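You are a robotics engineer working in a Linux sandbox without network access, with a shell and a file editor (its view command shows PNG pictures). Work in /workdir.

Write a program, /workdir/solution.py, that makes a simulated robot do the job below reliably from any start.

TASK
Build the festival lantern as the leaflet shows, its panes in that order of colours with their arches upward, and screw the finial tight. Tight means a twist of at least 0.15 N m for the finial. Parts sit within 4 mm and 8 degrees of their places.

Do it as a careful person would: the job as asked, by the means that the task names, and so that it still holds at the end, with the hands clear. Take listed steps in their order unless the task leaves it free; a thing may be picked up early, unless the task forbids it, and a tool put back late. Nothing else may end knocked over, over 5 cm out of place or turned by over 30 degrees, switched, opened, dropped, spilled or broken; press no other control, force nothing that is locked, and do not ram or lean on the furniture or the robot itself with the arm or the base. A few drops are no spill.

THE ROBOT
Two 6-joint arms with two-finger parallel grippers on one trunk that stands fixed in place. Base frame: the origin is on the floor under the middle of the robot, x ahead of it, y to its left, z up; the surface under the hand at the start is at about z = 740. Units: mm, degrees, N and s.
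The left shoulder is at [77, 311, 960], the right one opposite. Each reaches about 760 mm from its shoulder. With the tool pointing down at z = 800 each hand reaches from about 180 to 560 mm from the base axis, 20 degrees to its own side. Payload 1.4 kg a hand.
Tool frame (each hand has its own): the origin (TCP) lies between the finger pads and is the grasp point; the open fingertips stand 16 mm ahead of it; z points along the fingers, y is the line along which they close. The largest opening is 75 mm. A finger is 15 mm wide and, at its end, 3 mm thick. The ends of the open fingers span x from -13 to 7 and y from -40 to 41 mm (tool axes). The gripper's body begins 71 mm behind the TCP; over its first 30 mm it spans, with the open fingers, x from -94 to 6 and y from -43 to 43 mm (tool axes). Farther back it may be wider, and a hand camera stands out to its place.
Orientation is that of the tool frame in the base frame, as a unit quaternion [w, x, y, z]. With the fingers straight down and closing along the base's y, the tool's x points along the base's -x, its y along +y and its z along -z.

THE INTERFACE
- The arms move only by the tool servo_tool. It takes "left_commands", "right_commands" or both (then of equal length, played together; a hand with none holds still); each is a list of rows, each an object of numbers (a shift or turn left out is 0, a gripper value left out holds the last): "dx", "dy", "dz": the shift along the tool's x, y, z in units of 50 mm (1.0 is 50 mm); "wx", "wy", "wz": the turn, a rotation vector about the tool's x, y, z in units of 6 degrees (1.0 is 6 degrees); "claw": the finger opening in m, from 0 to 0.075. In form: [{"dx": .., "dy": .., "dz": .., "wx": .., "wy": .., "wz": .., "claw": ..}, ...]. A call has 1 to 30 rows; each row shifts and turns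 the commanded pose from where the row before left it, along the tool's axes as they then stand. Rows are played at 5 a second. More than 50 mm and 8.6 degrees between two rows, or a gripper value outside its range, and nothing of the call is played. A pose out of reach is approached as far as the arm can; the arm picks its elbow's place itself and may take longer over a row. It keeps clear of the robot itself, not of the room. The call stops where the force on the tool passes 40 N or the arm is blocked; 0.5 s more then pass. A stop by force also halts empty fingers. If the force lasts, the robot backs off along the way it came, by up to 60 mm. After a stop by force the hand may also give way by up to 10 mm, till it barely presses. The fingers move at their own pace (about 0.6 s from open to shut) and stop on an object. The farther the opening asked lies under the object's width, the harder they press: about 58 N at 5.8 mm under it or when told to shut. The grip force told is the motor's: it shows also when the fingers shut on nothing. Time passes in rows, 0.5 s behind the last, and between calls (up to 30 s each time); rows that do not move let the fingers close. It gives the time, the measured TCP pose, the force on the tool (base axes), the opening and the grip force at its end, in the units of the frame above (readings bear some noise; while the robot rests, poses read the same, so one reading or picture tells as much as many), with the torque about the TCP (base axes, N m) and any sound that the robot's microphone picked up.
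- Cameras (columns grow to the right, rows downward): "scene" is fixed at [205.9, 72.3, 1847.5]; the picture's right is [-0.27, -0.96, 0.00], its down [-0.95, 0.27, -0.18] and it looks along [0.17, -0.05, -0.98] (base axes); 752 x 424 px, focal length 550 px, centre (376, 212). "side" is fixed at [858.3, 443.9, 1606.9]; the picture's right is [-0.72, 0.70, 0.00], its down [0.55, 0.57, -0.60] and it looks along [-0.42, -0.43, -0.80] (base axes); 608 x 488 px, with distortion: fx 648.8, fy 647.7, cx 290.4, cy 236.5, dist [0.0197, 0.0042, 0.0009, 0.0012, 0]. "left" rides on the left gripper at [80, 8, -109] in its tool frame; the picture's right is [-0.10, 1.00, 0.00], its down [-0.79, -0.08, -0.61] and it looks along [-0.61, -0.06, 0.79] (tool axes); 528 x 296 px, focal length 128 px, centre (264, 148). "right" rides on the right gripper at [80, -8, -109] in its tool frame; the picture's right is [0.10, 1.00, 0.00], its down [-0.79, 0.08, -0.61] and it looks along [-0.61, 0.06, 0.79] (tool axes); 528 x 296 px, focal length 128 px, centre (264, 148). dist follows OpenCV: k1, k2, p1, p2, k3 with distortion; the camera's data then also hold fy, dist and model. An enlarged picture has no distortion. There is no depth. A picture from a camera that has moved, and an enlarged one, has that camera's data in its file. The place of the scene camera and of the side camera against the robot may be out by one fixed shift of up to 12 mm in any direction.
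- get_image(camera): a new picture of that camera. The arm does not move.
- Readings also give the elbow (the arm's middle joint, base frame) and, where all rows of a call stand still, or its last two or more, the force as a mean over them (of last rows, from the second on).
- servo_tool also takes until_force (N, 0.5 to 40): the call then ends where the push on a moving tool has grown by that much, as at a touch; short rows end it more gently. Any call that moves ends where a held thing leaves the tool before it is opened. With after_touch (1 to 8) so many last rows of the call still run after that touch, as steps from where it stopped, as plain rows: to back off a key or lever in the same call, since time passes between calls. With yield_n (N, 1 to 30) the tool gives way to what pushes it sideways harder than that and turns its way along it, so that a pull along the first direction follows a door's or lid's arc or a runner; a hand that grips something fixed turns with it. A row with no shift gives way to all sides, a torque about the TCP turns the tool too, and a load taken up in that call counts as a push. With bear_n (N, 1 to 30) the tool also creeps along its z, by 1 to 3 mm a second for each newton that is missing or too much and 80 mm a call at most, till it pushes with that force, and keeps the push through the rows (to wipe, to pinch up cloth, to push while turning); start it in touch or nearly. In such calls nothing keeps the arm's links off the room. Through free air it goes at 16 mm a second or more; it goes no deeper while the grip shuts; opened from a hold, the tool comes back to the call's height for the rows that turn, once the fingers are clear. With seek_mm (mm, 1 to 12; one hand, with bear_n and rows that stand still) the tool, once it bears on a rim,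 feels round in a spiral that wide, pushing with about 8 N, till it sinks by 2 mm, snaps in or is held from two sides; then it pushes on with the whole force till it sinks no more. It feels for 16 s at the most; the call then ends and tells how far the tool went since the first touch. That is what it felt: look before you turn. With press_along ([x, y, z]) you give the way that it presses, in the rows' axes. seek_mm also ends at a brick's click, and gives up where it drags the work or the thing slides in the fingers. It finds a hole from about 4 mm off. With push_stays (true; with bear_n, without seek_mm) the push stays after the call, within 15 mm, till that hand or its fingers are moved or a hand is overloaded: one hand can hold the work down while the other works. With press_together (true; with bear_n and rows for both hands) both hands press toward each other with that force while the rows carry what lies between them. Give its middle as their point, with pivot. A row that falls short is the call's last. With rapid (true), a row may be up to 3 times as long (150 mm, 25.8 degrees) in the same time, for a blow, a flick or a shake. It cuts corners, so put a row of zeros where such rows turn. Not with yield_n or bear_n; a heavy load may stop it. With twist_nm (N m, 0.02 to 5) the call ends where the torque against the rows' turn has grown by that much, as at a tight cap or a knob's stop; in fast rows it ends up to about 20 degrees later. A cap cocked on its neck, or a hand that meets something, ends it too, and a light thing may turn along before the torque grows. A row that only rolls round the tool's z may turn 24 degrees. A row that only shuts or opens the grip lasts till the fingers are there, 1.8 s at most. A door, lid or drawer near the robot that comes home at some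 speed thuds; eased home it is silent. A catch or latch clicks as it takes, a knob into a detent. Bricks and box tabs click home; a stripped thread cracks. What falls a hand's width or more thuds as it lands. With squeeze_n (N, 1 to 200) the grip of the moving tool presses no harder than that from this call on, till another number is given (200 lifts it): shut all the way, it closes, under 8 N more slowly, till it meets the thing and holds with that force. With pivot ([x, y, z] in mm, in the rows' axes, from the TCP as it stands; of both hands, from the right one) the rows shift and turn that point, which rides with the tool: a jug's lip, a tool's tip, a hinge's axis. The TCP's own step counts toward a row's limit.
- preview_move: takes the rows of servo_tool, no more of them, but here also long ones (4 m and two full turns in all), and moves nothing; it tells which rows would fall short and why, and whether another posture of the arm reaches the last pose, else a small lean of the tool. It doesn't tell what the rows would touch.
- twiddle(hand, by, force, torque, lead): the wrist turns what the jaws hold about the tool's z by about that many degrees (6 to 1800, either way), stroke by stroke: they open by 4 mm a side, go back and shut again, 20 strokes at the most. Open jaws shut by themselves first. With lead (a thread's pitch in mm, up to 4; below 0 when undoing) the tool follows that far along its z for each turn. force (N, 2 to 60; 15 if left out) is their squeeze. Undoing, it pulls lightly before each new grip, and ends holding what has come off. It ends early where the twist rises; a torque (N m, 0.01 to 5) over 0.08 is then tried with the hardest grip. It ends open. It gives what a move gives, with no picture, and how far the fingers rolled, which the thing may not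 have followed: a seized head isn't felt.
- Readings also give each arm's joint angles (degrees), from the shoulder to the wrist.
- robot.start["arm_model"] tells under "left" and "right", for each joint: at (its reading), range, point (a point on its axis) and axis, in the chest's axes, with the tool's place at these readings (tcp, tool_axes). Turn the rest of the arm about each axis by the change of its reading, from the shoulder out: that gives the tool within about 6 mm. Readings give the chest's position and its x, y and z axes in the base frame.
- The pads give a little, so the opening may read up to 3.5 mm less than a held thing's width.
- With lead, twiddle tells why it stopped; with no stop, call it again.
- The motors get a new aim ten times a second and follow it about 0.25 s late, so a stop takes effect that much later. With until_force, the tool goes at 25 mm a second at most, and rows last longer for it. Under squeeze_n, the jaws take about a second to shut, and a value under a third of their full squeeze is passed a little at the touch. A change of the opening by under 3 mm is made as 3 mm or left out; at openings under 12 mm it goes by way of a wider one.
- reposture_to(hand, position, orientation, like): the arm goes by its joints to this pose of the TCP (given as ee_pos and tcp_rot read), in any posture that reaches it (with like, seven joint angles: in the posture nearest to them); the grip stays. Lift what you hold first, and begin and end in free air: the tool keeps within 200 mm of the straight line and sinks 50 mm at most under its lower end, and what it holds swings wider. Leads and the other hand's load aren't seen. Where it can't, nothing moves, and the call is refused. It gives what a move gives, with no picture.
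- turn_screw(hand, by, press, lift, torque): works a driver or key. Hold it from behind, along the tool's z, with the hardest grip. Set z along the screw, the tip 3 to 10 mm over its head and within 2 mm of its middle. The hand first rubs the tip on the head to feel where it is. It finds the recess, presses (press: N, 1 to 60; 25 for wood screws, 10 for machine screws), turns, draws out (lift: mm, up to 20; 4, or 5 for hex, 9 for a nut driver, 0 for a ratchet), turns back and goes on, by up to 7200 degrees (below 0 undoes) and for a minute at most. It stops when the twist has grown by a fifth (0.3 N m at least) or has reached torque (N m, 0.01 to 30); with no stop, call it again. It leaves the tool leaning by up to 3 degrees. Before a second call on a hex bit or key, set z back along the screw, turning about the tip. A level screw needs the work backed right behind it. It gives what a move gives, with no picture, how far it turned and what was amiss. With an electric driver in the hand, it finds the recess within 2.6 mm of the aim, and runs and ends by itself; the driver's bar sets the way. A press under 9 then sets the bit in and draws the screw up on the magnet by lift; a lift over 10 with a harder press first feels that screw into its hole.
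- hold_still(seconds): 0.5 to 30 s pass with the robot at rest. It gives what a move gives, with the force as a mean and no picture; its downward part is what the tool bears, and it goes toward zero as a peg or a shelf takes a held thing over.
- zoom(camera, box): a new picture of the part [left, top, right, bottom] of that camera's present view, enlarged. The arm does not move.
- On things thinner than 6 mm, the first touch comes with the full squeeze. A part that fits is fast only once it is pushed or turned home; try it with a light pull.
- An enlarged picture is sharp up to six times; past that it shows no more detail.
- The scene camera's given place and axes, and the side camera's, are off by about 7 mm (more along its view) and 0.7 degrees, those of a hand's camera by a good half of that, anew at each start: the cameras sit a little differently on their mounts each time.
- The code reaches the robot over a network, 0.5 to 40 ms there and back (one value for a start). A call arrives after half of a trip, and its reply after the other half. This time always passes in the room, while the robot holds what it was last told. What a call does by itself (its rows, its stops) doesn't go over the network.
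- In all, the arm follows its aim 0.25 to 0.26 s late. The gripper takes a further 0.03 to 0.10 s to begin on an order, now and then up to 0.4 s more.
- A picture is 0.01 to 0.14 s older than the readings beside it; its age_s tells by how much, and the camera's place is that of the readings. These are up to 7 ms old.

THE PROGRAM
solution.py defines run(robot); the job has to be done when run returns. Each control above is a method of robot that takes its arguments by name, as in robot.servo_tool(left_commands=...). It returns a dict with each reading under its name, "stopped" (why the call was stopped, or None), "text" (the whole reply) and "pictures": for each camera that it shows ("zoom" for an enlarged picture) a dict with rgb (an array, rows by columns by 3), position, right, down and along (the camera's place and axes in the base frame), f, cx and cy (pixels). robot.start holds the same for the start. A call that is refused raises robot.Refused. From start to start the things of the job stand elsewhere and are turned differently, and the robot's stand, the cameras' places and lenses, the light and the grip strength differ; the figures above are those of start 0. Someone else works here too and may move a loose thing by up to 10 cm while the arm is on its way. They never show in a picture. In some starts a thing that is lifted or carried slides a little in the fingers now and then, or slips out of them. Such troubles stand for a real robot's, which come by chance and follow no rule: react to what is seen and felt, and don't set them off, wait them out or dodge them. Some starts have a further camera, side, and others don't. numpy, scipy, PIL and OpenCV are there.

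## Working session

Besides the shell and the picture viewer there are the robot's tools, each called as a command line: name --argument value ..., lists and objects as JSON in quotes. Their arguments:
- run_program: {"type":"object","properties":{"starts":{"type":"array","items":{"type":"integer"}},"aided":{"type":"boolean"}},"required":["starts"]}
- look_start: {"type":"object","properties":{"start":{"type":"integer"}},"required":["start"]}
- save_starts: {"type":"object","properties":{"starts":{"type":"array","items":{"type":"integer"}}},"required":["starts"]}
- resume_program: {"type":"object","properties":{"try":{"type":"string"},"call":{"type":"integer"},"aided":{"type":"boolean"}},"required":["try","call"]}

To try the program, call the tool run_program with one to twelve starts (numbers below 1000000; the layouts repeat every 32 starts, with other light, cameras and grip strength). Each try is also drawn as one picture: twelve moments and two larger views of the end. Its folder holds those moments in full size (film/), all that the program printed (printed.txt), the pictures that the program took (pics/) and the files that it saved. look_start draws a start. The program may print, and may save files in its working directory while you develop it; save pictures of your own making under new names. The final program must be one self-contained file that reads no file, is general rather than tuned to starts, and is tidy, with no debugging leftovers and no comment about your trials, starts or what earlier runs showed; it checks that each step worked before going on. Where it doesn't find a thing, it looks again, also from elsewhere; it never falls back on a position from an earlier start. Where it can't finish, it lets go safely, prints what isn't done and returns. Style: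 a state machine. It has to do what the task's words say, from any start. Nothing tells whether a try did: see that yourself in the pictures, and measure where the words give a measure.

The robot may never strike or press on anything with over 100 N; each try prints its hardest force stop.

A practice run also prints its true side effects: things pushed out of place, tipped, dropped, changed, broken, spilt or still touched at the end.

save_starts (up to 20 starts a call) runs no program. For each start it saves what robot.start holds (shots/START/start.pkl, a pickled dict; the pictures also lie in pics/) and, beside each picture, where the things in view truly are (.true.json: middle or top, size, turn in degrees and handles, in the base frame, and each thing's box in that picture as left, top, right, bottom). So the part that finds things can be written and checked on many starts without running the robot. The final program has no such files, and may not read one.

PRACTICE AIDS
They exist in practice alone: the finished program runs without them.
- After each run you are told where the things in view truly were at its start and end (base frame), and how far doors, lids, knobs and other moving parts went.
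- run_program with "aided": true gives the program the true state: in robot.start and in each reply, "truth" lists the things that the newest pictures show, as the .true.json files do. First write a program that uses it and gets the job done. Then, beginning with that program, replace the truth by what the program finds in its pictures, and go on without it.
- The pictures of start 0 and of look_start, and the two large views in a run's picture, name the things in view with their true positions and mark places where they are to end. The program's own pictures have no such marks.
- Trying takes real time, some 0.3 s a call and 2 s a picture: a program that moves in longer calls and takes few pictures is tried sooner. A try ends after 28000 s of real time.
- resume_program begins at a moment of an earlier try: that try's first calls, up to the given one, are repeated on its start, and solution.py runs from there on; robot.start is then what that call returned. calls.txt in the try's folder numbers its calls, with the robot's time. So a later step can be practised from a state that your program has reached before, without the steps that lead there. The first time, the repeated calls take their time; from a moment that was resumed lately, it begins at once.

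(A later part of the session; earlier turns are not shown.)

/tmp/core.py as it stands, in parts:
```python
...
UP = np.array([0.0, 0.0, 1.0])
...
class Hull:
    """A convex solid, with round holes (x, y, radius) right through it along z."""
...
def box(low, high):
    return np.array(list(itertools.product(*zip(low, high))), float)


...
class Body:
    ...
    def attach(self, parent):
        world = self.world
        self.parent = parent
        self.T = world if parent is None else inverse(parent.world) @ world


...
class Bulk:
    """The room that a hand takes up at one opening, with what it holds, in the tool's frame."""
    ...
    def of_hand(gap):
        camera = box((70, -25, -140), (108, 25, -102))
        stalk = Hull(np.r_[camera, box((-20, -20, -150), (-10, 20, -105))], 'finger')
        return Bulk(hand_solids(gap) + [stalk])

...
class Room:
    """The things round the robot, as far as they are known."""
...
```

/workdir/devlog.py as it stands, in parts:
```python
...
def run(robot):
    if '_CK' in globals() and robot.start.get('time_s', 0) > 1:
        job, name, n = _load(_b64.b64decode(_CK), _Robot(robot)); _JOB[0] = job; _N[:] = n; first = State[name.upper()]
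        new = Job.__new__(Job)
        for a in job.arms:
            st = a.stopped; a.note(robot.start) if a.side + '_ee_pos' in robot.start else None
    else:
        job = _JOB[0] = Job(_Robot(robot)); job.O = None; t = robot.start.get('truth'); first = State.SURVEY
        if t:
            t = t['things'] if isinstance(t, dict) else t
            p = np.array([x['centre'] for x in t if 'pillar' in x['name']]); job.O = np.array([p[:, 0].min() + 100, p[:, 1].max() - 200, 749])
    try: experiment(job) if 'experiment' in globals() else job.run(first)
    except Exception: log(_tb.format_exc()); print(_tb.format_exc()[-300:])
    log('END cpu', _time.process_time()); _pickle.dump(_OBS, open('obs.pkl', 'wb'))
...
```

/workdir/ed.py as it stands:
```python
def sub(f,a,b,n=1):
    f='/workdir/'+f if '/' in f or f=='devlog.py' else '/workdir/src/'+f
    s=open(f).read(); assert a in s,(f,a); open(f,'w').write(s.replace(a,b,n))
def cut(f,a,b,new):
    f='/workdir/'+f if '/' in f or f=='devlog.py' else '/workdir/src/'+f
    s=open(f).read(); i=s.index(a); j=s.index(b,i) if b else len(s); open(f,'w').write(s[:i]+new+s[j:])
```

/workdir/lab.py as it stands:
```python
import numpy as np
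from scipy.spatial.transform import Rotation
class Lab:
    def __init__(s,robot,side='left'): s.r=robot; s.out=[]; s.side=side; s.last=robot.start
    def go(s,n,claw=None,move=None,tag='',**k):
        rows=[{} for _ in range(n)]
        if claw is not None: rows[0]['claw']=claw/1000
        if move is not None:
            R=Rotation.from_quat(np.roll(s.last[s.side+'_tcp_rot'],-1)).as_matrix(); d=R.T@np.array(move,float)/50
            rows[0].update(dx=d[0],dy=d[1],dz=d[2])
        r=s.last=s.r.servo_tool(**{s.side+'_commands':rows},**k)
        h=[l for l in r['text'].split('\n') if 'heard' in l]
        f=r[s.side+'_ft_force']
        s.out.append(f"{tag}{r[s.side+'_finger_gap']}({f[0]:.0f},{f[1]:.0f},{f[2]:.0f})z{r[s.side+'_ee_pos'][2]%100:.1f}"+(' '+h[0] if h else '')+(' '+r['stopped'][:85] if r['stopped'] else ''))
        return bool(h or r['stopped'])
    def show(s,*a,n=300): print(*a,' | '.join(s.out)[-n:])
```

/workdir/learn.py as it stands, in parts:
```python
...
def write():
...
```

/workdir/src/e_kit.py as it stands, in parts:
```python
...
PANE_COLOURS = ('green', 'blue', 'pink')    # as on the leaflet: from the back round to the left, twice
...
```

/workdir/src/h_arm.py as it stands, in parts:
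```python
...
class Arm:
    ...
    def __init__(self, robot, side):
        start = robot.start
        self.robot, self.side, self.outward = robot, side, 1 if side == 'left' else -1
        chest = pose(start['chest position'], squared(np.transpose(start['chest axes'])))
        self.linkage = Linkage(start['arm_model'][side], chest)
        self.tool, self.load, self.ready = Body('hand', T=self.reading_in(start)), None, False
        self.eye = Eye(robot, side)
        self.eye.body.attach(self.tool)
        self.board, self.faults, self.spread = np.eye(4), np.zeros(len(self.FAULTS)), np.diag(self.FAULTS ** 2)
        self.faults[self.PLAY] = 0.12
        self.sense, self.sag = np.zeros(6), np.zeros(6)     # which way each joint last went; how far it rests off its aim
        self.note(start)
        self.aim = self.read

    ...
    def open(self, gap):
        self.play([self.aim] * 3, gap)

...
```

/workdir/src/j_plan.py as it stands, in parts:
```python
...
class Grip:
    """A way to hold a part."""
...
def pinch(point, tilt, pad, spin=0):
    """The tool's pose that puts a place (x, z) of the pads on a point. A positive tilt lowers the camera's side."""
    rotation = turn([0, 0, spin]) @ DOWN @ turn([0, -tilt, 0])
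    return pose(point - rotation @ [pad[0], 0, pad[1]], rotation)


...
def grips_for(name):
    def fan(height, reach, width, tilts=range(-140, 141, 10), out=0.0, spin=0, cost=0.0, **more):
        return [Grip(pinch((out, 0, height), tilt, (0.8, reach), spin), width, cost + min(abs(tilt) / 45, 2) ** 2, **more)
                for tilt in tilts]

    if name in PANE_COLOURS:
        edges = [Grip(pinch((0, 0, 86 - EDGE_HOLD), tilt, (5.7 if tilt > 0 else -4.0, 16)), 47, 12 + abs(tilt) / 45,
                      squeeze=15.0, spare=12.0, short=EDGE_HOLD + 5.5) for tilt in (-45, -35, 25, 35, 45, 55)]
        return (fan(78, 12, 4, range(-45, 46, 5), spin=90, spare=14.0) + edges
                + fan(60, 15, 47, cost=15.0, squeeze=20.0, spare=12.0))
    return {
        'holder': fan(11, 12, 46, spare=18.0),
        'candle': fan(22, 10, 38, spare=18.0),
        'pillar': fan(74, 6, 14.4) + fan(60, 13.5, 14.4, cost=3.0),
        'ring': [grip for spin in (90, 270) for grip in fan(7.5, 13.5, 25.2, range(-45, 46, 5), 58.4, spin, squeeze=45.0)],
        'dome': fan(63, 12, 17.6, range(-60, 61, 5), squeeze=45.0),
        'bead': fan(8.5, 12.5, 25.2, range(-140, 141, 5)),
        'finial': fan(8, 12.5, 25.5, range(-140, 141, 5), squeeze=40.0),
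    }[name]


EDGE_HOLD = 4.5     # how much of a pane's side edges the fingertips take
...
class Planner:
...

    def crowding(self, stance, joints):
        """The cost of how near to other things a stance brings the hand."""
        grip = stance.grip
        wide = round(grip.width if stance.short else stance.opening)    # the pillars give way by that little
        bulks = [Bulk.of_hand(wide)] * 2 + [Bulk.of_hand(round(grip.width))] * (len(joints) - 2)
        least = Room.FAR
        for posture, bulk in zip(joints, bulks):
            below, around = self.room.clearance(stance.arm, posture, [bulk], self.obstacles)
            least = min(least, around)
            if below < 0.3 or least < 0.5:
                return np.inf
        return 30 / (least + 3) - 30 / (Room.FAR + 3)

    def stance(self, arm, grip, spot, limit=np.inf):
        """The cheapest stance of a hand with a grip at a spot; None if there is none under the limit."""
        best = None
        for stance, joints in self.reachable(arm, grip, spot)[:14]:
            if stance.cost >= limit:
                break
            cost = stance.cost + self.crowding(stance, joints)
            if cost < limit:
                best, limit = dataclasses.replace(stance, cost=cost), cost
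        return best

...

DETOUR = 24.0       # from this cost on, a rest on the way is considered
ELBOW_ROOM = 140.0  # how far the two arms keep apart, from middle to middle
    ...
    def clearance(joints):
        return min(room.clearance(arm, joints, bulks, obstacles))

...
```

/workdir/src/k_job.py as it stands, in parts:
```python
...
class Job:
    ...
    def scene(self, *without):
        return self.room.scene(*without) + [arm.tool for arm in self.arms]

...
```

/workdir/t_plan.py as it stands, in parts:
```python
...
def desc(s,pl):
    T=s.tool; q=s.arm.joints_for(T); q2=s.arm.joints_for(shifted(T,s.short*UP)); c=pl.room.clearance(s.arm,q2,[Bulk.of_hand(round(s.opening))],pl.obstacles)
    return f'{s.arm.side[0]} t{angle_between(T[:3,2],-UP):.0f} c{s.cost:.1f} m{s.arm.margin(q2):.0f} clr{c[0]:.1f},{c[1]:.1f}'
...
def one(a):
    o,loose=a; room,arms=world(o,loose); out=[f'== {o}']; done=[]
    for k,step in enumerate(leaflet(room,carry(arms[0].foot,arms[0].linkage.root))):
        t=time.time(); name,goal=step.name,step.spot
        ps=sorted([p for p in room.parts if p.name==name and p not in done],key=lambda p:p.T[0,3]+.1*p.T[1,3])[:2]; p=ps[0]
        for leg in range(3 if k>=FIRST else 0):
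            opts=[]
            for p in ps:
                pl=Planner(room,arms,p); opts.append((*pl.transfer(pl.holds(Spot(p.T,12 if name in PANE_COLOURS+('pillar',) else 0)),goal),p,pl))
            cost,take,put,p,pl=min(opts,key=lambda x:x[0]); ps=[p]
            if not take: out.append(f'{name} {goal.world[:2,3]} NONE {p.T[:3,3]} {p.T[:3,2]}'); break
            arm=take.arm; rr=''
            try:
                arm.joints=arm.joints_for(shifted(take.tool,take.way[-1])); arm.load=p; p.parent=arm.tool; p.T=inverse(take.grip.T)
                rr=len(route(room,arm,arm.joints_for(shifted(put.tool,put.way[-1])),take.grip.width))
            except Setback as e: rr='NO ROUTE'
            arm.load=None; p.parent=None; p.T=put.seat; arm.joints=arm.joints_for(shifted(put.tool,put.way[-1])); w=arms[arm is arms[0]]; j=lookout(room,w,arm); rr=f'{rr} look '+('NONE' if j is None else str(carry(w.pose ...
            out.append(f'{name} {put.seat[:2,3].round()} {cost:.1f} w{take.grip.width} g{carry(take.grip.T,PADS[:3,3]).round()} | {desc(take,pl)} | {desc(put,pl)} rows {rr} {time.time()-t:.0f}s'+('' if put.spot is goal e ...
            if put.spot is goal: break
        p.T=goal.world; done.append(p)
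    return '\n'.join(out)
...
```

```bash
cd /workdir; cat x2.py | cut -c1-210 | head -70; cat a016b.py | head -30 | cut -c1-200; python3 a016b.py 2>&1 | cut -c1-200 | head -50
```

```text
def experiment(job):
    job.survey(); rng=np.random.default_rng(int(abs(job.robot.start['left_ee_pos'][0]*10))); D=[]
    arm=job.arms[1]; job.travel(arm,job.posture(arm,(330,300,960),10))
    while len(D)<500:
        p=[rng.uniform(130,340),rng.uniform(-620,150),rng.uniform(755,900)]
        T=pose(p,turn([0,0,rng.uniform(-180,180)])@DOWN@turn([0,-rng.uniform(-60,60),0]))
        q=arm.linkage.solve(T)
        if arm.linkage.margin(q)<3: continue
        way=[arm.linkage.chain(j)[0] for j in np.linspace(arm.linkage.solve(arm.aim),q,7)]
        rows=[dict(zip(arm.ROW,map(float,to_step(inverse(a)@b)/[50,50,50,6,6,6]))) for a,b in zip(way,way[1:])]
        try: r=job.robot.r.preview_move(right_commands=rows); t=r['text']; keys={k:v for k,v in r.items() if k not in('text','pictures')}
        except Exception as e: t='ERR '+str(e); keys=None
        D.append((T,q,t,keys))
    _pickle.dump((D,arm.linkage.__dict__),open('prev.pkl','wb'))
    job.travel(arm,job.posture(arm,(300,336,860),0))
    T=arm.aim
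    arm.robot=job.robot.r
    for k in range(4):
        r=job.robot.r.servo_tool(right_commands=[dict(dx=.3)]*3); log({k:v for k,v in r.items() if k!='pictures'})
import pickle, numpy as np, collections
np.set_printoptions(precision=1, suppress=True, linewidth=200)
for s in (1,7):
    D=pickle.load(open(f'runs/016_start{s}/rel.pkl','rb'))
    for r in D:
        if 'post' not in r: continue
        pre=r.get('pre')
        W=r.get('W'); 
        t=np.degrees(W[:2,2]) if W is not None else None
        print(s,r['p'][0],r.get('n'),r.get('g'),'pre',*(pre or ()),'vis',t, (W[:3,3]-r['seat'][:3,3]) if W is not None else '','post',*r['post'],'F',r.get('F'),'!' if r.get('bad') else '')
1 f None None pre vis None  post [-0.6 -0.  -0. ] -120.0 0 F None 
1 A 0 0 pre [0.  0.4 0.2] -122.0 1 vis [-0.2  0.3] [ 0.4  0.2 -0.2] post [-0.7 -0.3 -0. ] -121.0 0 F [-1.2 -0.4  4.3] 
1 D 0 1 pre [-0.3  0.1  1.2] -122.0 3 vis [1.6 1.3] [ 0.2  0.4 -0.2] post [8.3 5.2 5. ] -127.0 11 F [0.8 0.6 0.9] !
1 f None None pre vis None  post [-0.3  0.1 -0. ] -120.0 0 F None 
1 C 1 1 pre [-0.8  1.1  0.5] -116.0 2 vis [ 1.3 -1. ] [ 0.4 -0.1 -0.5] post [ 0.5 -0.5  1. ] -170.0 6 F [-1.2 -0.5  7.9] 
1 B 1 0 pre [-3.1  0.   0.9] -178.0 2 vis [ 2.2 -0.7] [ 1.1 -1.1 -0.8] post [-0.6 -1.6 -0. ] -178.0 0 F [-0.9 -0.2  1.5] 
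1 D 1 1 pre [-1.2 -1.3  0.5] -180.0 2 vis [ 1.5 -1.3] [ 0.5 -0.  -0.4] post [-0.3 -1.2 -0. ] -180.0 0 F [ 0.5 -1.4  3.3] 
1 A 1 1 pre [-1.2 -1.2  0.2] -178.0 1 vis [-0.3 -0.2] [ 0.2  0.3 -0.2] post [-0.2 -0.9 -0. ] -178.0 0 F [-1.3  0.6  4.4] 
1 A 1 0 pre [-0.2 -1.2  0.3] 179.0 0 vis [-0.2 -0.1] [ 0.2  0.4 -0.3] post [-0.1 -0.7 -0. ] 179.0 0 F [-0.4  0.   3.7] 
1 A 1 0 pre [-0.3 -0.3  0.4] -171.0 0 vis [0.1 0.4] [ 0.2  0.2 -0.4] post [-0.1 -0.7 -0. ] -171.0 0 F [-0.3  0.7  4.2] 
1 B 1 0 pre [-0.5  0.1  0.6] -168.0 1 vis [ 1.1 -0.8] [ 0.4 -0.  -0.6] post [1.2 1.1 1. ] -154.0 3 F [-1.3  2.4  2.2] 
1 f None None pre vis None  post [-1.   0.4 -0. ] -119.0 0 F None 
1 D 2 1 pre [-0.9  0.7  0.7] -120.0 2 vis [ 1.  -1.4] [ 0.9 -0.2 -0.7] post [-0.1  0.3 -0. ] -120.0 0 F [ 0.  -0.4  0.8] 
1 C 2 1 pre [-3.5  2.4  0.4] -119.0 5 vis [-1.6  0.9] [ 7.8 -5.1  0.6] post [ 77.5 -58.3 -65. ] -93.0 99 F [-2.5  0.6  6.4] !
1 f None None pre vis None  post [-0.5 -0.3 -0. ] -129.0 0 F None 
1 C 3 0 pre [-0.2  0.2  0.3] -133.0 1 vis [-0.3 -0.4] [-0.1  0.1 -0.3] post [-0.5  0.1 -0. ] -133.0 0 F [ 0.2  0.2 11.1] 
1 B 3 1 pre [-0.9 -0.3  0.8] -131.0 1 vis [-0.3 -0.6] [-0.3 -0.3 -0.8] post [-0.4 -0.1 -0. ] -131.0 0 F [ 0.8 -1.3  2.1] 
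1 C 3 1 pre [-0.7  0.5  0.3] -126.0 1 vis [ 0.1 -0.3] [ 0.2 -0.2 -0.3] post [-0.4  0.2 -0. ] -126.0 0 F [-0.8  0.6 10.4] 
1 D 3 0 pre [-0.6 -0.5  0.5] -127.0 1 vis [-0.2 -0.7] [ 0.4  0.1 -0.5] post [-0.4  0.2 -0. ] -127.0 0 F [-1.9  0.4  2.5] 
1 C 3 0 pre [-0.1  0.6  0.4] -134.0 1 vis [-0.5 -0.5] [ 0.   0.1 -0.4] post [-0.5  0.4 -0. ] -134.0 0 F [-0.5  0.8 10.6] 
1 C 3 1 pre [-0.1  0.3  0.5] -126.0 0 vis [ 0.2 -0.1] [ 0.3 -0.1 -0.5] post [ 0.3 -0.  -0. ] -126.0 0 F [-3.5  2.   9.6] 
1 B 3 0 pre [0.2 0.1 0.6] -131.0 0 vis [ 0.2 -0.3] [-0.2 -0.1 -0.6] post [-0.8 -0.3 -0. ] -131.0 0 F [-0.2  0.4  4. ] 
1 A 3 1 pre [-0.8  0.2  0.4] -131.0 0 vis [-0.1  0.2] [-0.1  0.1 -0.4] post [ 0.1  0.5 -0. ] -131.0 0 F [-0.9  1.4  3.3] 
1 D 3 1 pre [-0.6  0.1  0.5] -127.0 1 vis [ 0.4 -0.8] [ 0.3  0.1 -0.5] post [ 0.  -0.5 -0. ] -128.0 0 F [-2.1  1.2  1.3] 
1 D 3 0 pre [-0.2  0.2  0.3] -130.0 0 vis [ 0.1 -0.1] [ 0.2  0.3 -0.3] post [-0.1  0.4 -0. ] -130.0 0 F [-1.1 -0.1  1.4] 
1 C 3 1 pre [-0.5  0.1  0.1] -130.0 1 vis [ 0.2 -0.5] [ 0.1 -0.3 -0.2] post [-0.1 -0.6 -0. ] -130.0 0 F [-0.8  0.2 11.6] 
1 A 3 0 pre [-0.1 -0.7  0.1] -132.0 1 vis [-0.8 -0.3] [-0.2  0.4 -0.1] post [-0.   0.5 -0. ] -132.0 0 F [ 0.3 -0.4  5.9] 
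1 C 3 1 pre [-0.3  0.3  0.8] -135.0 1 vis [ 0.1 -0.7] [ 0.1 -0.2 -0.9] post [-0.1  0.6 -0. ] -135.0 0 F [-0.7  1.  12.5] 
1 D 3 1 pre [-0.8  1.2  1.4] -126.0 0 vis [ 0.4 -0.3] [ 0.3 -0.3 -1.4] post [-0.   0.6 -0. ] -126.0 0 F [ 0.4 -0.4  2.3] 
1 A 3 1 pre [ 0.2 -0.1  0. ] -127.0 0 vis [-0.2  0.5] [-0.2  0.2 -0.1] post [-0.2  0.5 -0. ] -127.0 0 F [-0.2 -0.3  3.8] 
1 B 3 0 pre [-0.5 -0.3  1.5] -124.0 1 vis [-0.7  0.1] [ 0.1 -0.2 -1.5] post [ 0.1 -0.5 -0. ] -124.0 0 F [ 0.6 -0.9  1.6] 
1 A 3 1 pre [ 0.3 -0.8  0.6] -130.0 0 vis [-0.5 -0.1] [ 0.2  0.2 -0.6] post [-0.   0.4 -0. ] -130.0 0 F [ 0.5 -1.   4.8] 
1 B 3 0 pre [-0.2  0.2  0.8] -129.0 1 vis [ 0.3 -0.5] [-0.1 -0.4 -0.8] post [-0.1 -0.6 -0. ] -129.0 0 F [-0.5  1.3  2.4] 
1 B 3 1 pre [-0.   0.3  0.6] -129.0 1 vis [ 1.  -0.9] [-0.1 -0.2 -0.7] post [-0.1 -0.6 -0. ] -129.0 0 F [-2.3  0.2  3.2] 
1 C 3 1 pre [-0.2 -0.9  2. ] -134.0 0 vis [ 0.2 -0.6] [-0.3  1.  -2. ] post [-0.3 -0.6 -0. ] -134.0 0 F [-2.2  1.4  9.9] 
1 A 3 1 pre [-0.5 -0.6  0.5] -125.0 0 vis [0.3 0.6] [ 0.1 -0.4 -0.5] post [-0.1 -0.5 -0. ] -125.0 0 F [-0.3 -0.1  4.2] 
1 C 3 1 pre [ 0.1 -0.4  0.1] -132.0 1 vis [-0.1 -0.2] [-0.3  0.2 -0.2] post [-0.2 -0.3 -0. ] -132.0 0 F [-2.1  1.  12.1] 
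1 f None None pre vis None  post [-0.6  0.6 -0. ] -115.0 0 F None 
1 C 4 0 pre [-2.5  2.1  0.1] -115.0 5 vis [-1.2  2. ] [ 6.9 -5.5  0.9] post [ 85.9  35.2 -62. ] -118.0 90 F [-2.6  1.6  9.9] !
1 f None None pre vis None  post [0.2 0.4 0. ] -117.0 0 F None 
1 D 5 1 pre [0.4 0.9 0.6] -107.0 2 vis [ 1.5 -0.6] [ 0.3 -0.  -0.6] post [1.  0.3 0. ] -107.0 0 F [0.  1.4 3.2] 
1 C 5 0 pre [0.4 0.2 0.8] -118.0 0 vis [ 0.4 -0.1] [ 0.  -0.1 -0.8] post [ 0.1 -0.   0. ] -118.0 0 F [-1.3  0.8 14.4] 
1 A 5 0 pre [0.8 0.2 0.7] -111.0 0 vis [-0.3  0.1] [ 0.  -0.  -0.7] post [0.5 0.1 0. ] -111.0 0 F [-1.2  1.5  3.4] 
1 A 5 0 pre [0.3 0.5 0.4] -116.0 1 vis [-1.   0.1] [ 0.1  0.4 -0.4] post [ 0.6 -0.1  0. ] -117.0 0 F [-0.3  0.3  3.4] 
1 B 5 0 pre [0.7 0.7 0.8] -105.0 1 vis [ 0.6 -0.7] [ 0.3  0.2 -0.8] post [0.5 0.2 0. ] -105.0 0 F [-0.7 -0.3  2.5] 
1 A 5 1 pre [0.3 0.7 0.4] -106.0 0 vis [-0.3  0.2] [ 0.4  0.4 -0.4] post [0.4 0.1 0. ] -106.0 0 F [-0.6 -1.1  6. ] 
1 D 5 1 pre [-1.4  2.2  1.4] -115.0 3 vis [0.4 0.7] [ 3.3 -2.8 -0.4] post [ 0.2 -0.2  0. ] -117.0 0 F [ 0.5 -0.2  3.6] 
1 A 5 1 pre [-0.2  0.8  1. ] -112.0 0 vis [0.1 0.2] [ 0.1 -0.4 -1. ] post [0.2 0.5 0. ] -112.0 0 F [ 0.6 -0.6  4. ] 
1 B 5 1 pre [-0.1  0.6  0.7] -110.0 2 vis [ 1.2 -0.7] [ 0.2 -0.3 -0.7] post [ 63.5 -16.4 -38. ] 157.0 83 F [-0.3 -0.2  4. ] !
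7 f None None pre vis None  post [-0.2  0.1 -0. ] -134.0 0 F None 
```

```bash
cd /workdir; cat >> lab.py <<'E'
    def state(s):
        t=s.r.get_image(camera='right')['truth']; t=t['things'] if isinstance(t,dict) else t
        t=[x for x in t if np.hypot(x['centre'][0]-465,x['centre'][1]-20)<85]
        p=sorted((round(np.degrees(np.arctan2(x['centre'][1]-20,x['centre'][0]-465))/30),x['yaw'],x['tilt']) for x in t if 'pillar' in x['name'])
        o=[(x['name'][-3:],x['yaw'],x['tilt']) for x in t if 'pillar' not in x['name']]
        d=' '.join(f'{y:.0f},{a}' for _,y,a in p)+' '+' '.join(f'{n}{y:.0f},{a}' for n,y,a in o)
        if d!=getattr(s,'d',None): s.out.append('['+d+']')
        s.d=d
        return len(p)<6 or max(a for *_,a in p)>4
    def do(s,*a,**k):
        r=s.go(*a,**k); return s.state() or r
E
cat lab.py - > solution.py <<'E'
def run(robot):
    L=Lab(robot); L.state()
    def seq():
        for i in range(5):
            yield 2,None,(0,0,8),'u'
            yield 2,None,(0,0,-8),'d'
        for i in range(3):
            yield 2,None,(2.5,-4.3,0),'o'
            yield 2,None,(-2.5,4.3,0),'i'
        for i in range(3):
            yield 2,None,(0,0,-8),'P'
            yield 2,None,(0,0,8),'R'
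        yield 3,18,None,'open'
    for a in seq():
        if L.do(*a): break
    L.show(n=1500)
E
```

```text
(no output)
```

resume_program --try "020_start1" --call 477 --aided true

```text
start 1: the program ran to its end; ended at 421 s after 47 calls; force stops 0; side effects: none; picture: runs/026_start1/film.png
truly, at the start (base frame, mm): lantern pillar middle [365.0, 165.0, 802.0], turned -90.0 degrees; lantern pane middle [365.0, 292.0, 792.0], turned -90.0 degrees; lantern pillar middle [440.0, 165.0, 802.0], turned -90.0 degrees; lantern pane middle [440.0, 372.0, 792.0], turned -90.0 degrees; lantern pillar middle [515.0, 165.0, 802.0], turned -90.0 degrees; lantern pane middle [440.0, 292.0, 792.0], turned -90.0 degrees; lantern pillar middle [365.0, 220.0, 802.0], turned -90.0 degrees; lantern pane middle [515.0, 372.0, 792.0], turned -90.0 degrees; lantern pillar middle [440.0, 220.0, 802.0], turned -90.0 degrees; lantern pane middle [515.0, 292.0, 792.0], turned -90.0 degrees; lantern pillar middle [515.0, 220.0, 802.0], turned -90.0 degrees; lantern pane middle [365.0, 372.0, 792.0], turned -90.0 degrees; candle holder middle [267.0, -12.0, 757.0], turned 91.0 degrees; battery candle middle [245.0, -304.0, 770.0], turned -90.0 degrees; roof ring middle [519.0, -204.0, 755.0], turned 5.0 degrees; lantern dome middle [474.0, -363.0, 794.0], turned -86.0 degrees
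truly, at the end (base frame, mm): lantern pillar middle [516.0, -12.0, 820.0], turned -175.0 degrees; lantern pane middle [365.0, 292.0, 792.0], turned -90.0 degrees; lantern pillar middle [600.0, 75.0, 754.0], turned -71.0 degrees; lantern pane middle [440.0, 372.0, 792.0], turned -90.0 degrees; lantern pillar middle [540.0, 138.0, 757.0], turned -50.0 degrees; lantern pane middle [440.0, 292.0, 792.0], turned -90.0 degrees; lantern pillar middle [458.0, -47.0, 820.0], turned -112.0 degrees; lantern pane middle [503.0, -32.0, 824.0], turned -154.0 degrees; lantern pillar middle [402.0, -10.0, 819.0], turned 159.0 degrees; lantern pane middle [515.0, 292.0, 792.0], turned -90.0 degrees; lantern pillar middle [403.0, 47.0, 822.0], turned -46.0 degrees; lantern pane middle [365.0, 372.0, 792.0], turned -90.0 degrees; candle holder middle [455.0, 19.0, 774.0], turned 141.0 degrees; battery candle middle [457.0, 21.0, 802.0], turned -175.0 degrees; roof ring middle [519.0, -204.0, 755.0], turned 5.0 degrees; lantern dome middle [474.0, -363.0, 794.0], turned -86.0 degrees
0 -120,0 ane-149,0 der141,0 dle-162,0] | u3.2(-1,1,-1)z59.2 | [-120,0 -126,1 -120,0 -118,0 -119,0 -120,0 ane-150,0 der141,0 dle-162,0] | d3.2(0,-2,4)z54.4 | [-120,0 -126,3 -120,0 -118,0 -119,0 -120,0 ane-150,0 der141,0 dle-162,0] | u3.2(-0,0,0)z59.7 | [-120,0 -126,1 -120,0 -118,0 -119,0 -120,0 ane-150,0 der141,0 dle-162,0] | d3.2(0,-2,3)z54.4 | [-120,0 -126,3 -120,0 -118,0 -119,0 -120,0 ane-150,0 der141,0 dle-162,0] | o3.2(-2,1,2)z54.3 | [-120,0 -126,3 -120,0 -118,0 -119,0 -120,0 ane-150,1 der141,0 dle-162,0] | i3.2(1,-2,4)z54.2 | [-120,0 -126,3 -120,0 -118,0 -119,0 -120,0 ane-150,0 der141,0 dle-162,0] | o3.2(-3,2,2)z54.0 | [-120,0 -126,3 -120,0 -118,0 -119,0 -120,0 ane-150,1 der141,0 dle-162,0] | i3.2(-1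,0,3)z54.1 | o3.2(-1,1,1)z54.4 | i3.2(0,-1,4)z54.4 | [-120,0 -126,3 -120,0 -118,0 -119,0 -120,0 ane-150,0 der141,0 dle-162,0] | P3.2(-3,-2,11)z52.8 | [-120,0 -126,4 -120,0 -118,0 -119,0 -120,0 ane-150,1 der141,0 dle-162,0] | R3.2(-1,1,1)z55.3 | [-120,0 -126,2 -120,0 -118,0 -119,0 -120,0 ane-150,1 der141,0 dle-162,0] | P3.2(-2,-3,11)z52.7 | [-120,0 -126,4 -120,0 -118,0 -119,0 -120,0 ane-150,0 der141,0 dle-162,0] | R3.2(-2,2,0)z54.5 | [-120,0 -126,2 -120,0 -118,0 -119,0 -120,0 ane-150,1 der141,0 dle-162,0] | P3.2(-3,-2,12)z52.4 | [-120,0 -126,4 -120,0 -118,0 -119,0 -120,0 ane-150,0 der141,0 dle-162,0] | R3.2(-1,2,0)z54.7 | [-120,0 -126,2 -120,0 -118,0 -119,0 -120,0 ane-150,1 der141,0 dle-162,0] | open18.4(-1,2,-0)z53.5 | [159,5 -112,4 -175,5 -46,8 ane-154,18 der141,1 dle-175,6]
```

```bash
cd /workdir
python3 - <<'E'
from ed import *
cut('j_plan.py',"    def crowding(self","    def stance(self",'''    def crowding(self, stance, joints):
        """The cost of how near to other things a stance brings the hand."""
        shut, wide = round(stance.grip.width), round(stance.opening)
        checks = [(joints[0], shut), (joints[0], shut if stance.short else wide), (joints[1], wide)]
        least = Room.FAR
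        for posture, gap in checks + [(posture, shut) for posture in joints[2:]]:
            below, around = self.room.clearance(stance.arm, posture, [Bulk.of_hand(gap)], self.obstacles)
            least = min(least, around)
            if below < 0.3 or least < 0.5:
                return np.inf
        return 60 / (least + 1) - 60 / (Room.FAR + 1)

''')
cut('j_plan.py',"    def fan(","    return {",'''    def fan(point, reach, width, tilts=range(-140, 141, 10), spin=0, cost=0.0, **more):
        point = point * UP if np.isscalar(point) else np.array(point)
        return [Grip(pinch(point, tilt, (0.8, reach), spin), width, cost + min(abs(tilt) / 45, 2) ** 2, **more)
                for tilt in tilts]

    if name in PANE_COLOURS:
        faces = [grip for aside, tilts in ((0, range(-30, 31, 10)), (8, range(25, 46, 5)), (14, range(40, 56, 5)))
                 for grip in fan((0, aside, 79), 12, 4, tilts, 90, aside / 8, spare=14.0)]
        edges = [Grip(pinch((0, 0, 86 - EDGE_HOLD), tilt, (5.7 if tilt > 0 else -4.0, 16)), 47, 3 + abs(tilt) / 45,
                      squeeze=15.0, spare=12.0, short=EDGE_HOLD + 5.5) for tilt in (-45, -35, 25, 35, 45, 55)]
        return faces + edges + fan(60, 15, 47, cost=15.0, squeeze=20.0, spare=12.0)
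''')
sub('j_plan.py',"fan(7.5, 13.5, 25.2, range(-45, 46, 5), 58.4, spin, squeeze=45.0)","fan((58.4, 0, 7.5), 13.5, 25.2, range(-45, 46, 5), spin, squeeze=45.0)")
sub('j_plan.py',"DETOUR = 24.0 ","DETOUR = 32.0 ")
sub('h_arm.py',"        self.eye.body.attach(self.tool)\n","        self.eye.body.attach(self.tool)\n        self.eye.body.solids = CAMERA_SOLIDS\n")
open('src/e_kit.py','a').write('''

CAMERA_SOLIDS = [Hull(box((-12, -12, -27), (12, 12, -3)), 'finger'),     # its case and its stalk, in its own frame
                 Hull(np.r_[box((-6, -10, -21), (6, -10, -9)), box((-6, -85, 20), (6, -85, 32))], 'finger')]
''')
sub('k_job.py',"+ [arm.tool for arm in self.arms]","+ [body for arm in self.arms for body in (arm.tool, arm.eye.body)]")
sub('devlog.py',"        for a in job.arms:\n","        for a in job.arms:\n            a.eye.body.solids = CAMERA_SOLIDS\n")
sub('t_plan.py' and '/t_plan.py',"c=pl.room.clearance(s.arm,q2,[Bulk.of_hand(round(s.opening))],pl.obstacles)","c=pl.room.clearance(s.arm,q2,[Bulk.of_hand(round(s.opening if not s.short else s.grip.width)),Bulk.of_hand(round(s.grip.width))],pl.obstacles)")
E
sed -i 's/^FIRST=.*/FIRST=int(os.environ.get("FIRST",8)); LAST=int(os.environ.get("LAST",99))/; s/3 if k>=FIRST else 0/3 if LAST>=k>=FIRST else 0/' t_plan.py
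LAST=13 python3 t_plan.py 32 33 34 35 38 39 41 2>&1 | cut -c1-112 | head -70
```

```text
== (465, -30)
pink [ 29. -50.] 14.6 w4 g[ 0. 14. 79.] | r t45 c3.2 m14 clr25.0,25.0 | r t45 c8.6 m54 clr25.0,4.8 rows 30 look 
green [57.  0.] 14.0 w4 g[ 0.  8. 79.] | l t40 c3.4 m26 clr25.0,25.0 | l t40 c8.9 m12 clr25.0,7.2 rows 28 look [
blue [-29. -49.] 6.5 w4 g[ 0.  0. 79.] | l t20 c2.0 m34 clr25.0,25.0 | l t20 c4.3 m15 clr25.0,13.5 rows 31 look 
blue [29. 50.] 5.8 w4 g[ 0.  0. 79.] | l t20 c2.3 m29 clr25.0,25.0 | l t20 c3.3 m22 clr25.0,13.5 rows 34 look [-
green [-57.   0.] 5.8 w4 g[ 0.  0. 79.] | l t20 c2.3 m29 clr25.0,25.0 | l t20 c3.3 m29 clr25.0,13.5 rows 43 look
pink [-29.  50.] 6.8 w4 g[ 0.  0. 79.] | l t20 c2.8 m25 clr25.0,25.0 | l t20 c3.8 m28 clr25.0,13.5 rows 24 look 
== (465, 20)
pink [ 29. -50.] 16.4 w4 g[ 0.  8. 79.] | l t40 c3.2 m28 clr25.0,25.0 | l t40 c11.4 m10 clr25.0,7.5 rows 36 look
green [57.  0.] 10.3 w4 g[ 0.  8. 79.] | l t35 c2.6 m31 clr25.0,25.0 | l t35 c6.1 m16 clr25.0,10.4 rows 48 look 
blue [-29. -49.] 5.0 w4 g[ 0.  0. 79.] | l t20 c1.8 m39 clr25.0,25.0 | l t20 c3.0 m27 clr25.0,13.5 rows 35 look 
blue [29. 50.] 5.5 w4 g[ 0.  0. 79.] | l t20 c2.4 m26 clr25.0,25.0 | l t20 c2.9 m30 clr25.0,13.5 rows 25 look [-
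green [-57.   0.] 6.2 w4 g[ 0.  0. 79.] | l t20 c2.9 m25 clr25.0,25.0 | l t20 c3.1 m37 clr25.0,13.5 rows 30 look
pink [-29.  50.] 6.1 w4 g[ 0.  0. 79.] | l t20 c2.5 m26 clr25.0,25.0 | l t20 c3.4 m37 clr25.0,13.5 rows 32 look 
== (465, -80)
pink [ 29. -50.] 7.7 w4 g[ 0.  8. 79.] | r t35 c2.5 m17 clr25.0,25.0 | r t35 c3.6 m50 clr25.0,10.3 rows 31 look 
green [57.  0.] 23.9 w4 g[ 0. 14. 79.] | l t50 c3.9 m31 clr25.0,19.5 | l t50 c17.0 m13 clr25.0,2.8 rows 30 look 
blue [-29. -49.] 8.4 w4 g[ 0.  8. 79.] | l t35 c2.2 m37 clr25.0,25.0 | l t35 c4.5 m23 clr25.0,10.3 rows 31 look 
blue [29. 50.] 8.6 w4 g[ 0.  0. 79.] | l t20 c2.2 m30 clr25.0,25.0 | l t20 c6.2 m10 clr25.0,13.5 rows 30 look [-
green [-57.   0.] 6.5 w4 g[ 0.  0. 79.] | l t20 c2.2 m29 clr25.0,25.0 | l t20 c4.1 m18 clr25.0,13.5 rows 32 look
pink [-29.  50.] 8.2 w4 g[ 0.  0. 79.] | l t20 c2.7 m26 clr25.0,25.0 | l t20 c5.2 m16 clr25.0,13.5 rows 35 look 
== (565, 70)
green [57.  0.] 31.8 w47 g[ 1.  0. 88.] | l t45 c0.8 m55 clr25.0,23.3 | l t45 c27.0 m24 clr25.0,1.2 rows 32 look
pink [ 29. -50.] 39.0 w47 g[ 1.  0. 88.] | l t45 c0.9 m41 clr25.0,23.3 | l t45 c34.1 m22 clr25.0,0.7 rows 31 loo
blue [29. 50.] 8.0 w4 g[ 0.  8. 79.] | l t35 c2.2 m39 clr25.0,25.0 | l t35 c4.2 m27 clr25.0,10.3 rows 37 look [-
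blue [-29. -49.] 9.6 w4 g[ 0.  8. 79.] | l t35 c4.0 m20 clr25.0,25.0 | l t35 c4.0 m30 clr25.0,10.3 rows 39 look 
pink [-29.  50.] 34.8 w47 g[ 2.  0. 88.] | l t35 c1.4 m27 clr25.0,23.2 | l t35 c29.6 m35 clr25.0,1.0 rows 28 loo
green [-57.   0.] 31.4 w47 g[ 1.  0. 88.] | l t45 c0.7 m43 clr25.0,25.0 | l t45 c26.7 m49 clr25.0,1.1 rows 31 lo
== (515, 20)
pink [ 29. -50.] 35.0 w47 g[ 2.  0. 88.] | l t35 c0.9 m40 clr25.0,23.3 | l t35 c30.3 m15 clr25.0,1.0 rows 30 loo
green [57.  0.] 31.7 w47 g[ 1.  0. 88.] | l t45 c0.7 m54 clr25.0,23.3 | l t45 c27.0 m29 clr25.0,1.2 rows 28 look
blue [-29. -49.] 6.7 w4 g[ 0.  0. 79.] | l t20 c1.9 m37 clr25.0,25.0 | l t20 c4.7 m13 clr25.0,13.5 rows 37 look 
blue [29. 50.] 7.0 w4 g[ 0.  0. 79.] | l t20 c2.6 m26 clr25.0,25.0 | l t20 c4.2 m15 clr25.0,13.5 rows 27 look [-
green [-57.   0.] 6.0 w4 g[ 0.  0. 79.] | l t20 c2.2 m32 clr25.0,25.0 | l t20 c3.6 m26 clr25.0,13.5 rows 43 look
pink [-29.  50.] 12.8 w4 g[ 0.  8. 79.] | l t35 c6.3 m12 clr25.0,25.0 | l t35 c4.9 m34 clr25.0,10.3 rows 25 look
== (515, -80)
pink [ 29. -50.] 12.9 w4 g[ 0.  8. 79.] | r t40 c5.6 m10 clr25.0,25.0 | r t40 c5.5 m45 clr25.0,7.4 rows 30 look 
green [57.  0.] 33.1 w47 g[-0.  0. 88.] | l t55 c0.8 m59 clr25.0,23.4 | l t55 c28.1 m19 clr25.0,1.1 rows 27 look
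blue [-29. -49.] 11.0 w4 g[ 0.  8. 79.] | l t40 c2.6 m34 clr25.0,25.0 | l t40 c6.6 m19 clr25.0,7.5 rows 33 look 
blue [29. 50.] 9.5 w4 g[ 0.  8. 79.] | l t35 c3.2 m22 clr25.0,25.0 | l t35 c4.7 m19 clr25.0,10.3 rows 31 look [-
green [-57.   0.] 9.9 w4 g[ 0.  8. 79.] | l t35 c3.1 m23 clr25.0,25.0 | l t35 c5.2 m20 clr25.0,10.4 rows 32 look
pink [-29.  50.] 31.8 w47 g[ 3.  0. 87.] | l t25 c1.0 m33 clr25.0,25.0 | l t25 c27.3 m17 clr25.0,1.2 rows 28 loo
== (415, -30)
pink [ 29. -50.] 9.2 w4 g[ 0.  8. 79.] | r t40 c2.0 m20 clr25.0,25.0 | r t40 c5.3 m58 clr25.0,7.4 rows 31 look [
green [57.  0.] 9.3 w4 g[ 0.  8. 79.] | l t35 c2.7 m28 clr25.0,25.0 | l t35 c4.9 m25 clr25.0,10.4 rows 28 look [
blue [-29. -49.] 5.2 w4 g[ 0.  0. 79.] | l t20 c1.9 m35 clr25.0,25.0 | l t20 c3.1 m27 clr25.0,13.5 rows 30 look 
blue [29. 50.] 5.2 w4 g[ 0.  0. 79.] | l t20 c2.3 m29 clr25.0,25.0 | l t20 c2.7 m35 clr25.0,13.5 rows 34 look [-
green [-57.   0.] 5.4 w4 g[ 0.  0. 79.] | l t20 c2.3 m29 clr25.0,25.0 | l t20 c2.9 m39 clr25.0,13.5 rows 43 look
pink [-29.  50.] 6.2 w4 g[ 0.  0. 79.] | l t20 c2.3 m28 clr25.0,25.0 | l t20 c3.7 m35 clr25.0,13.5 rows 24 look 
```

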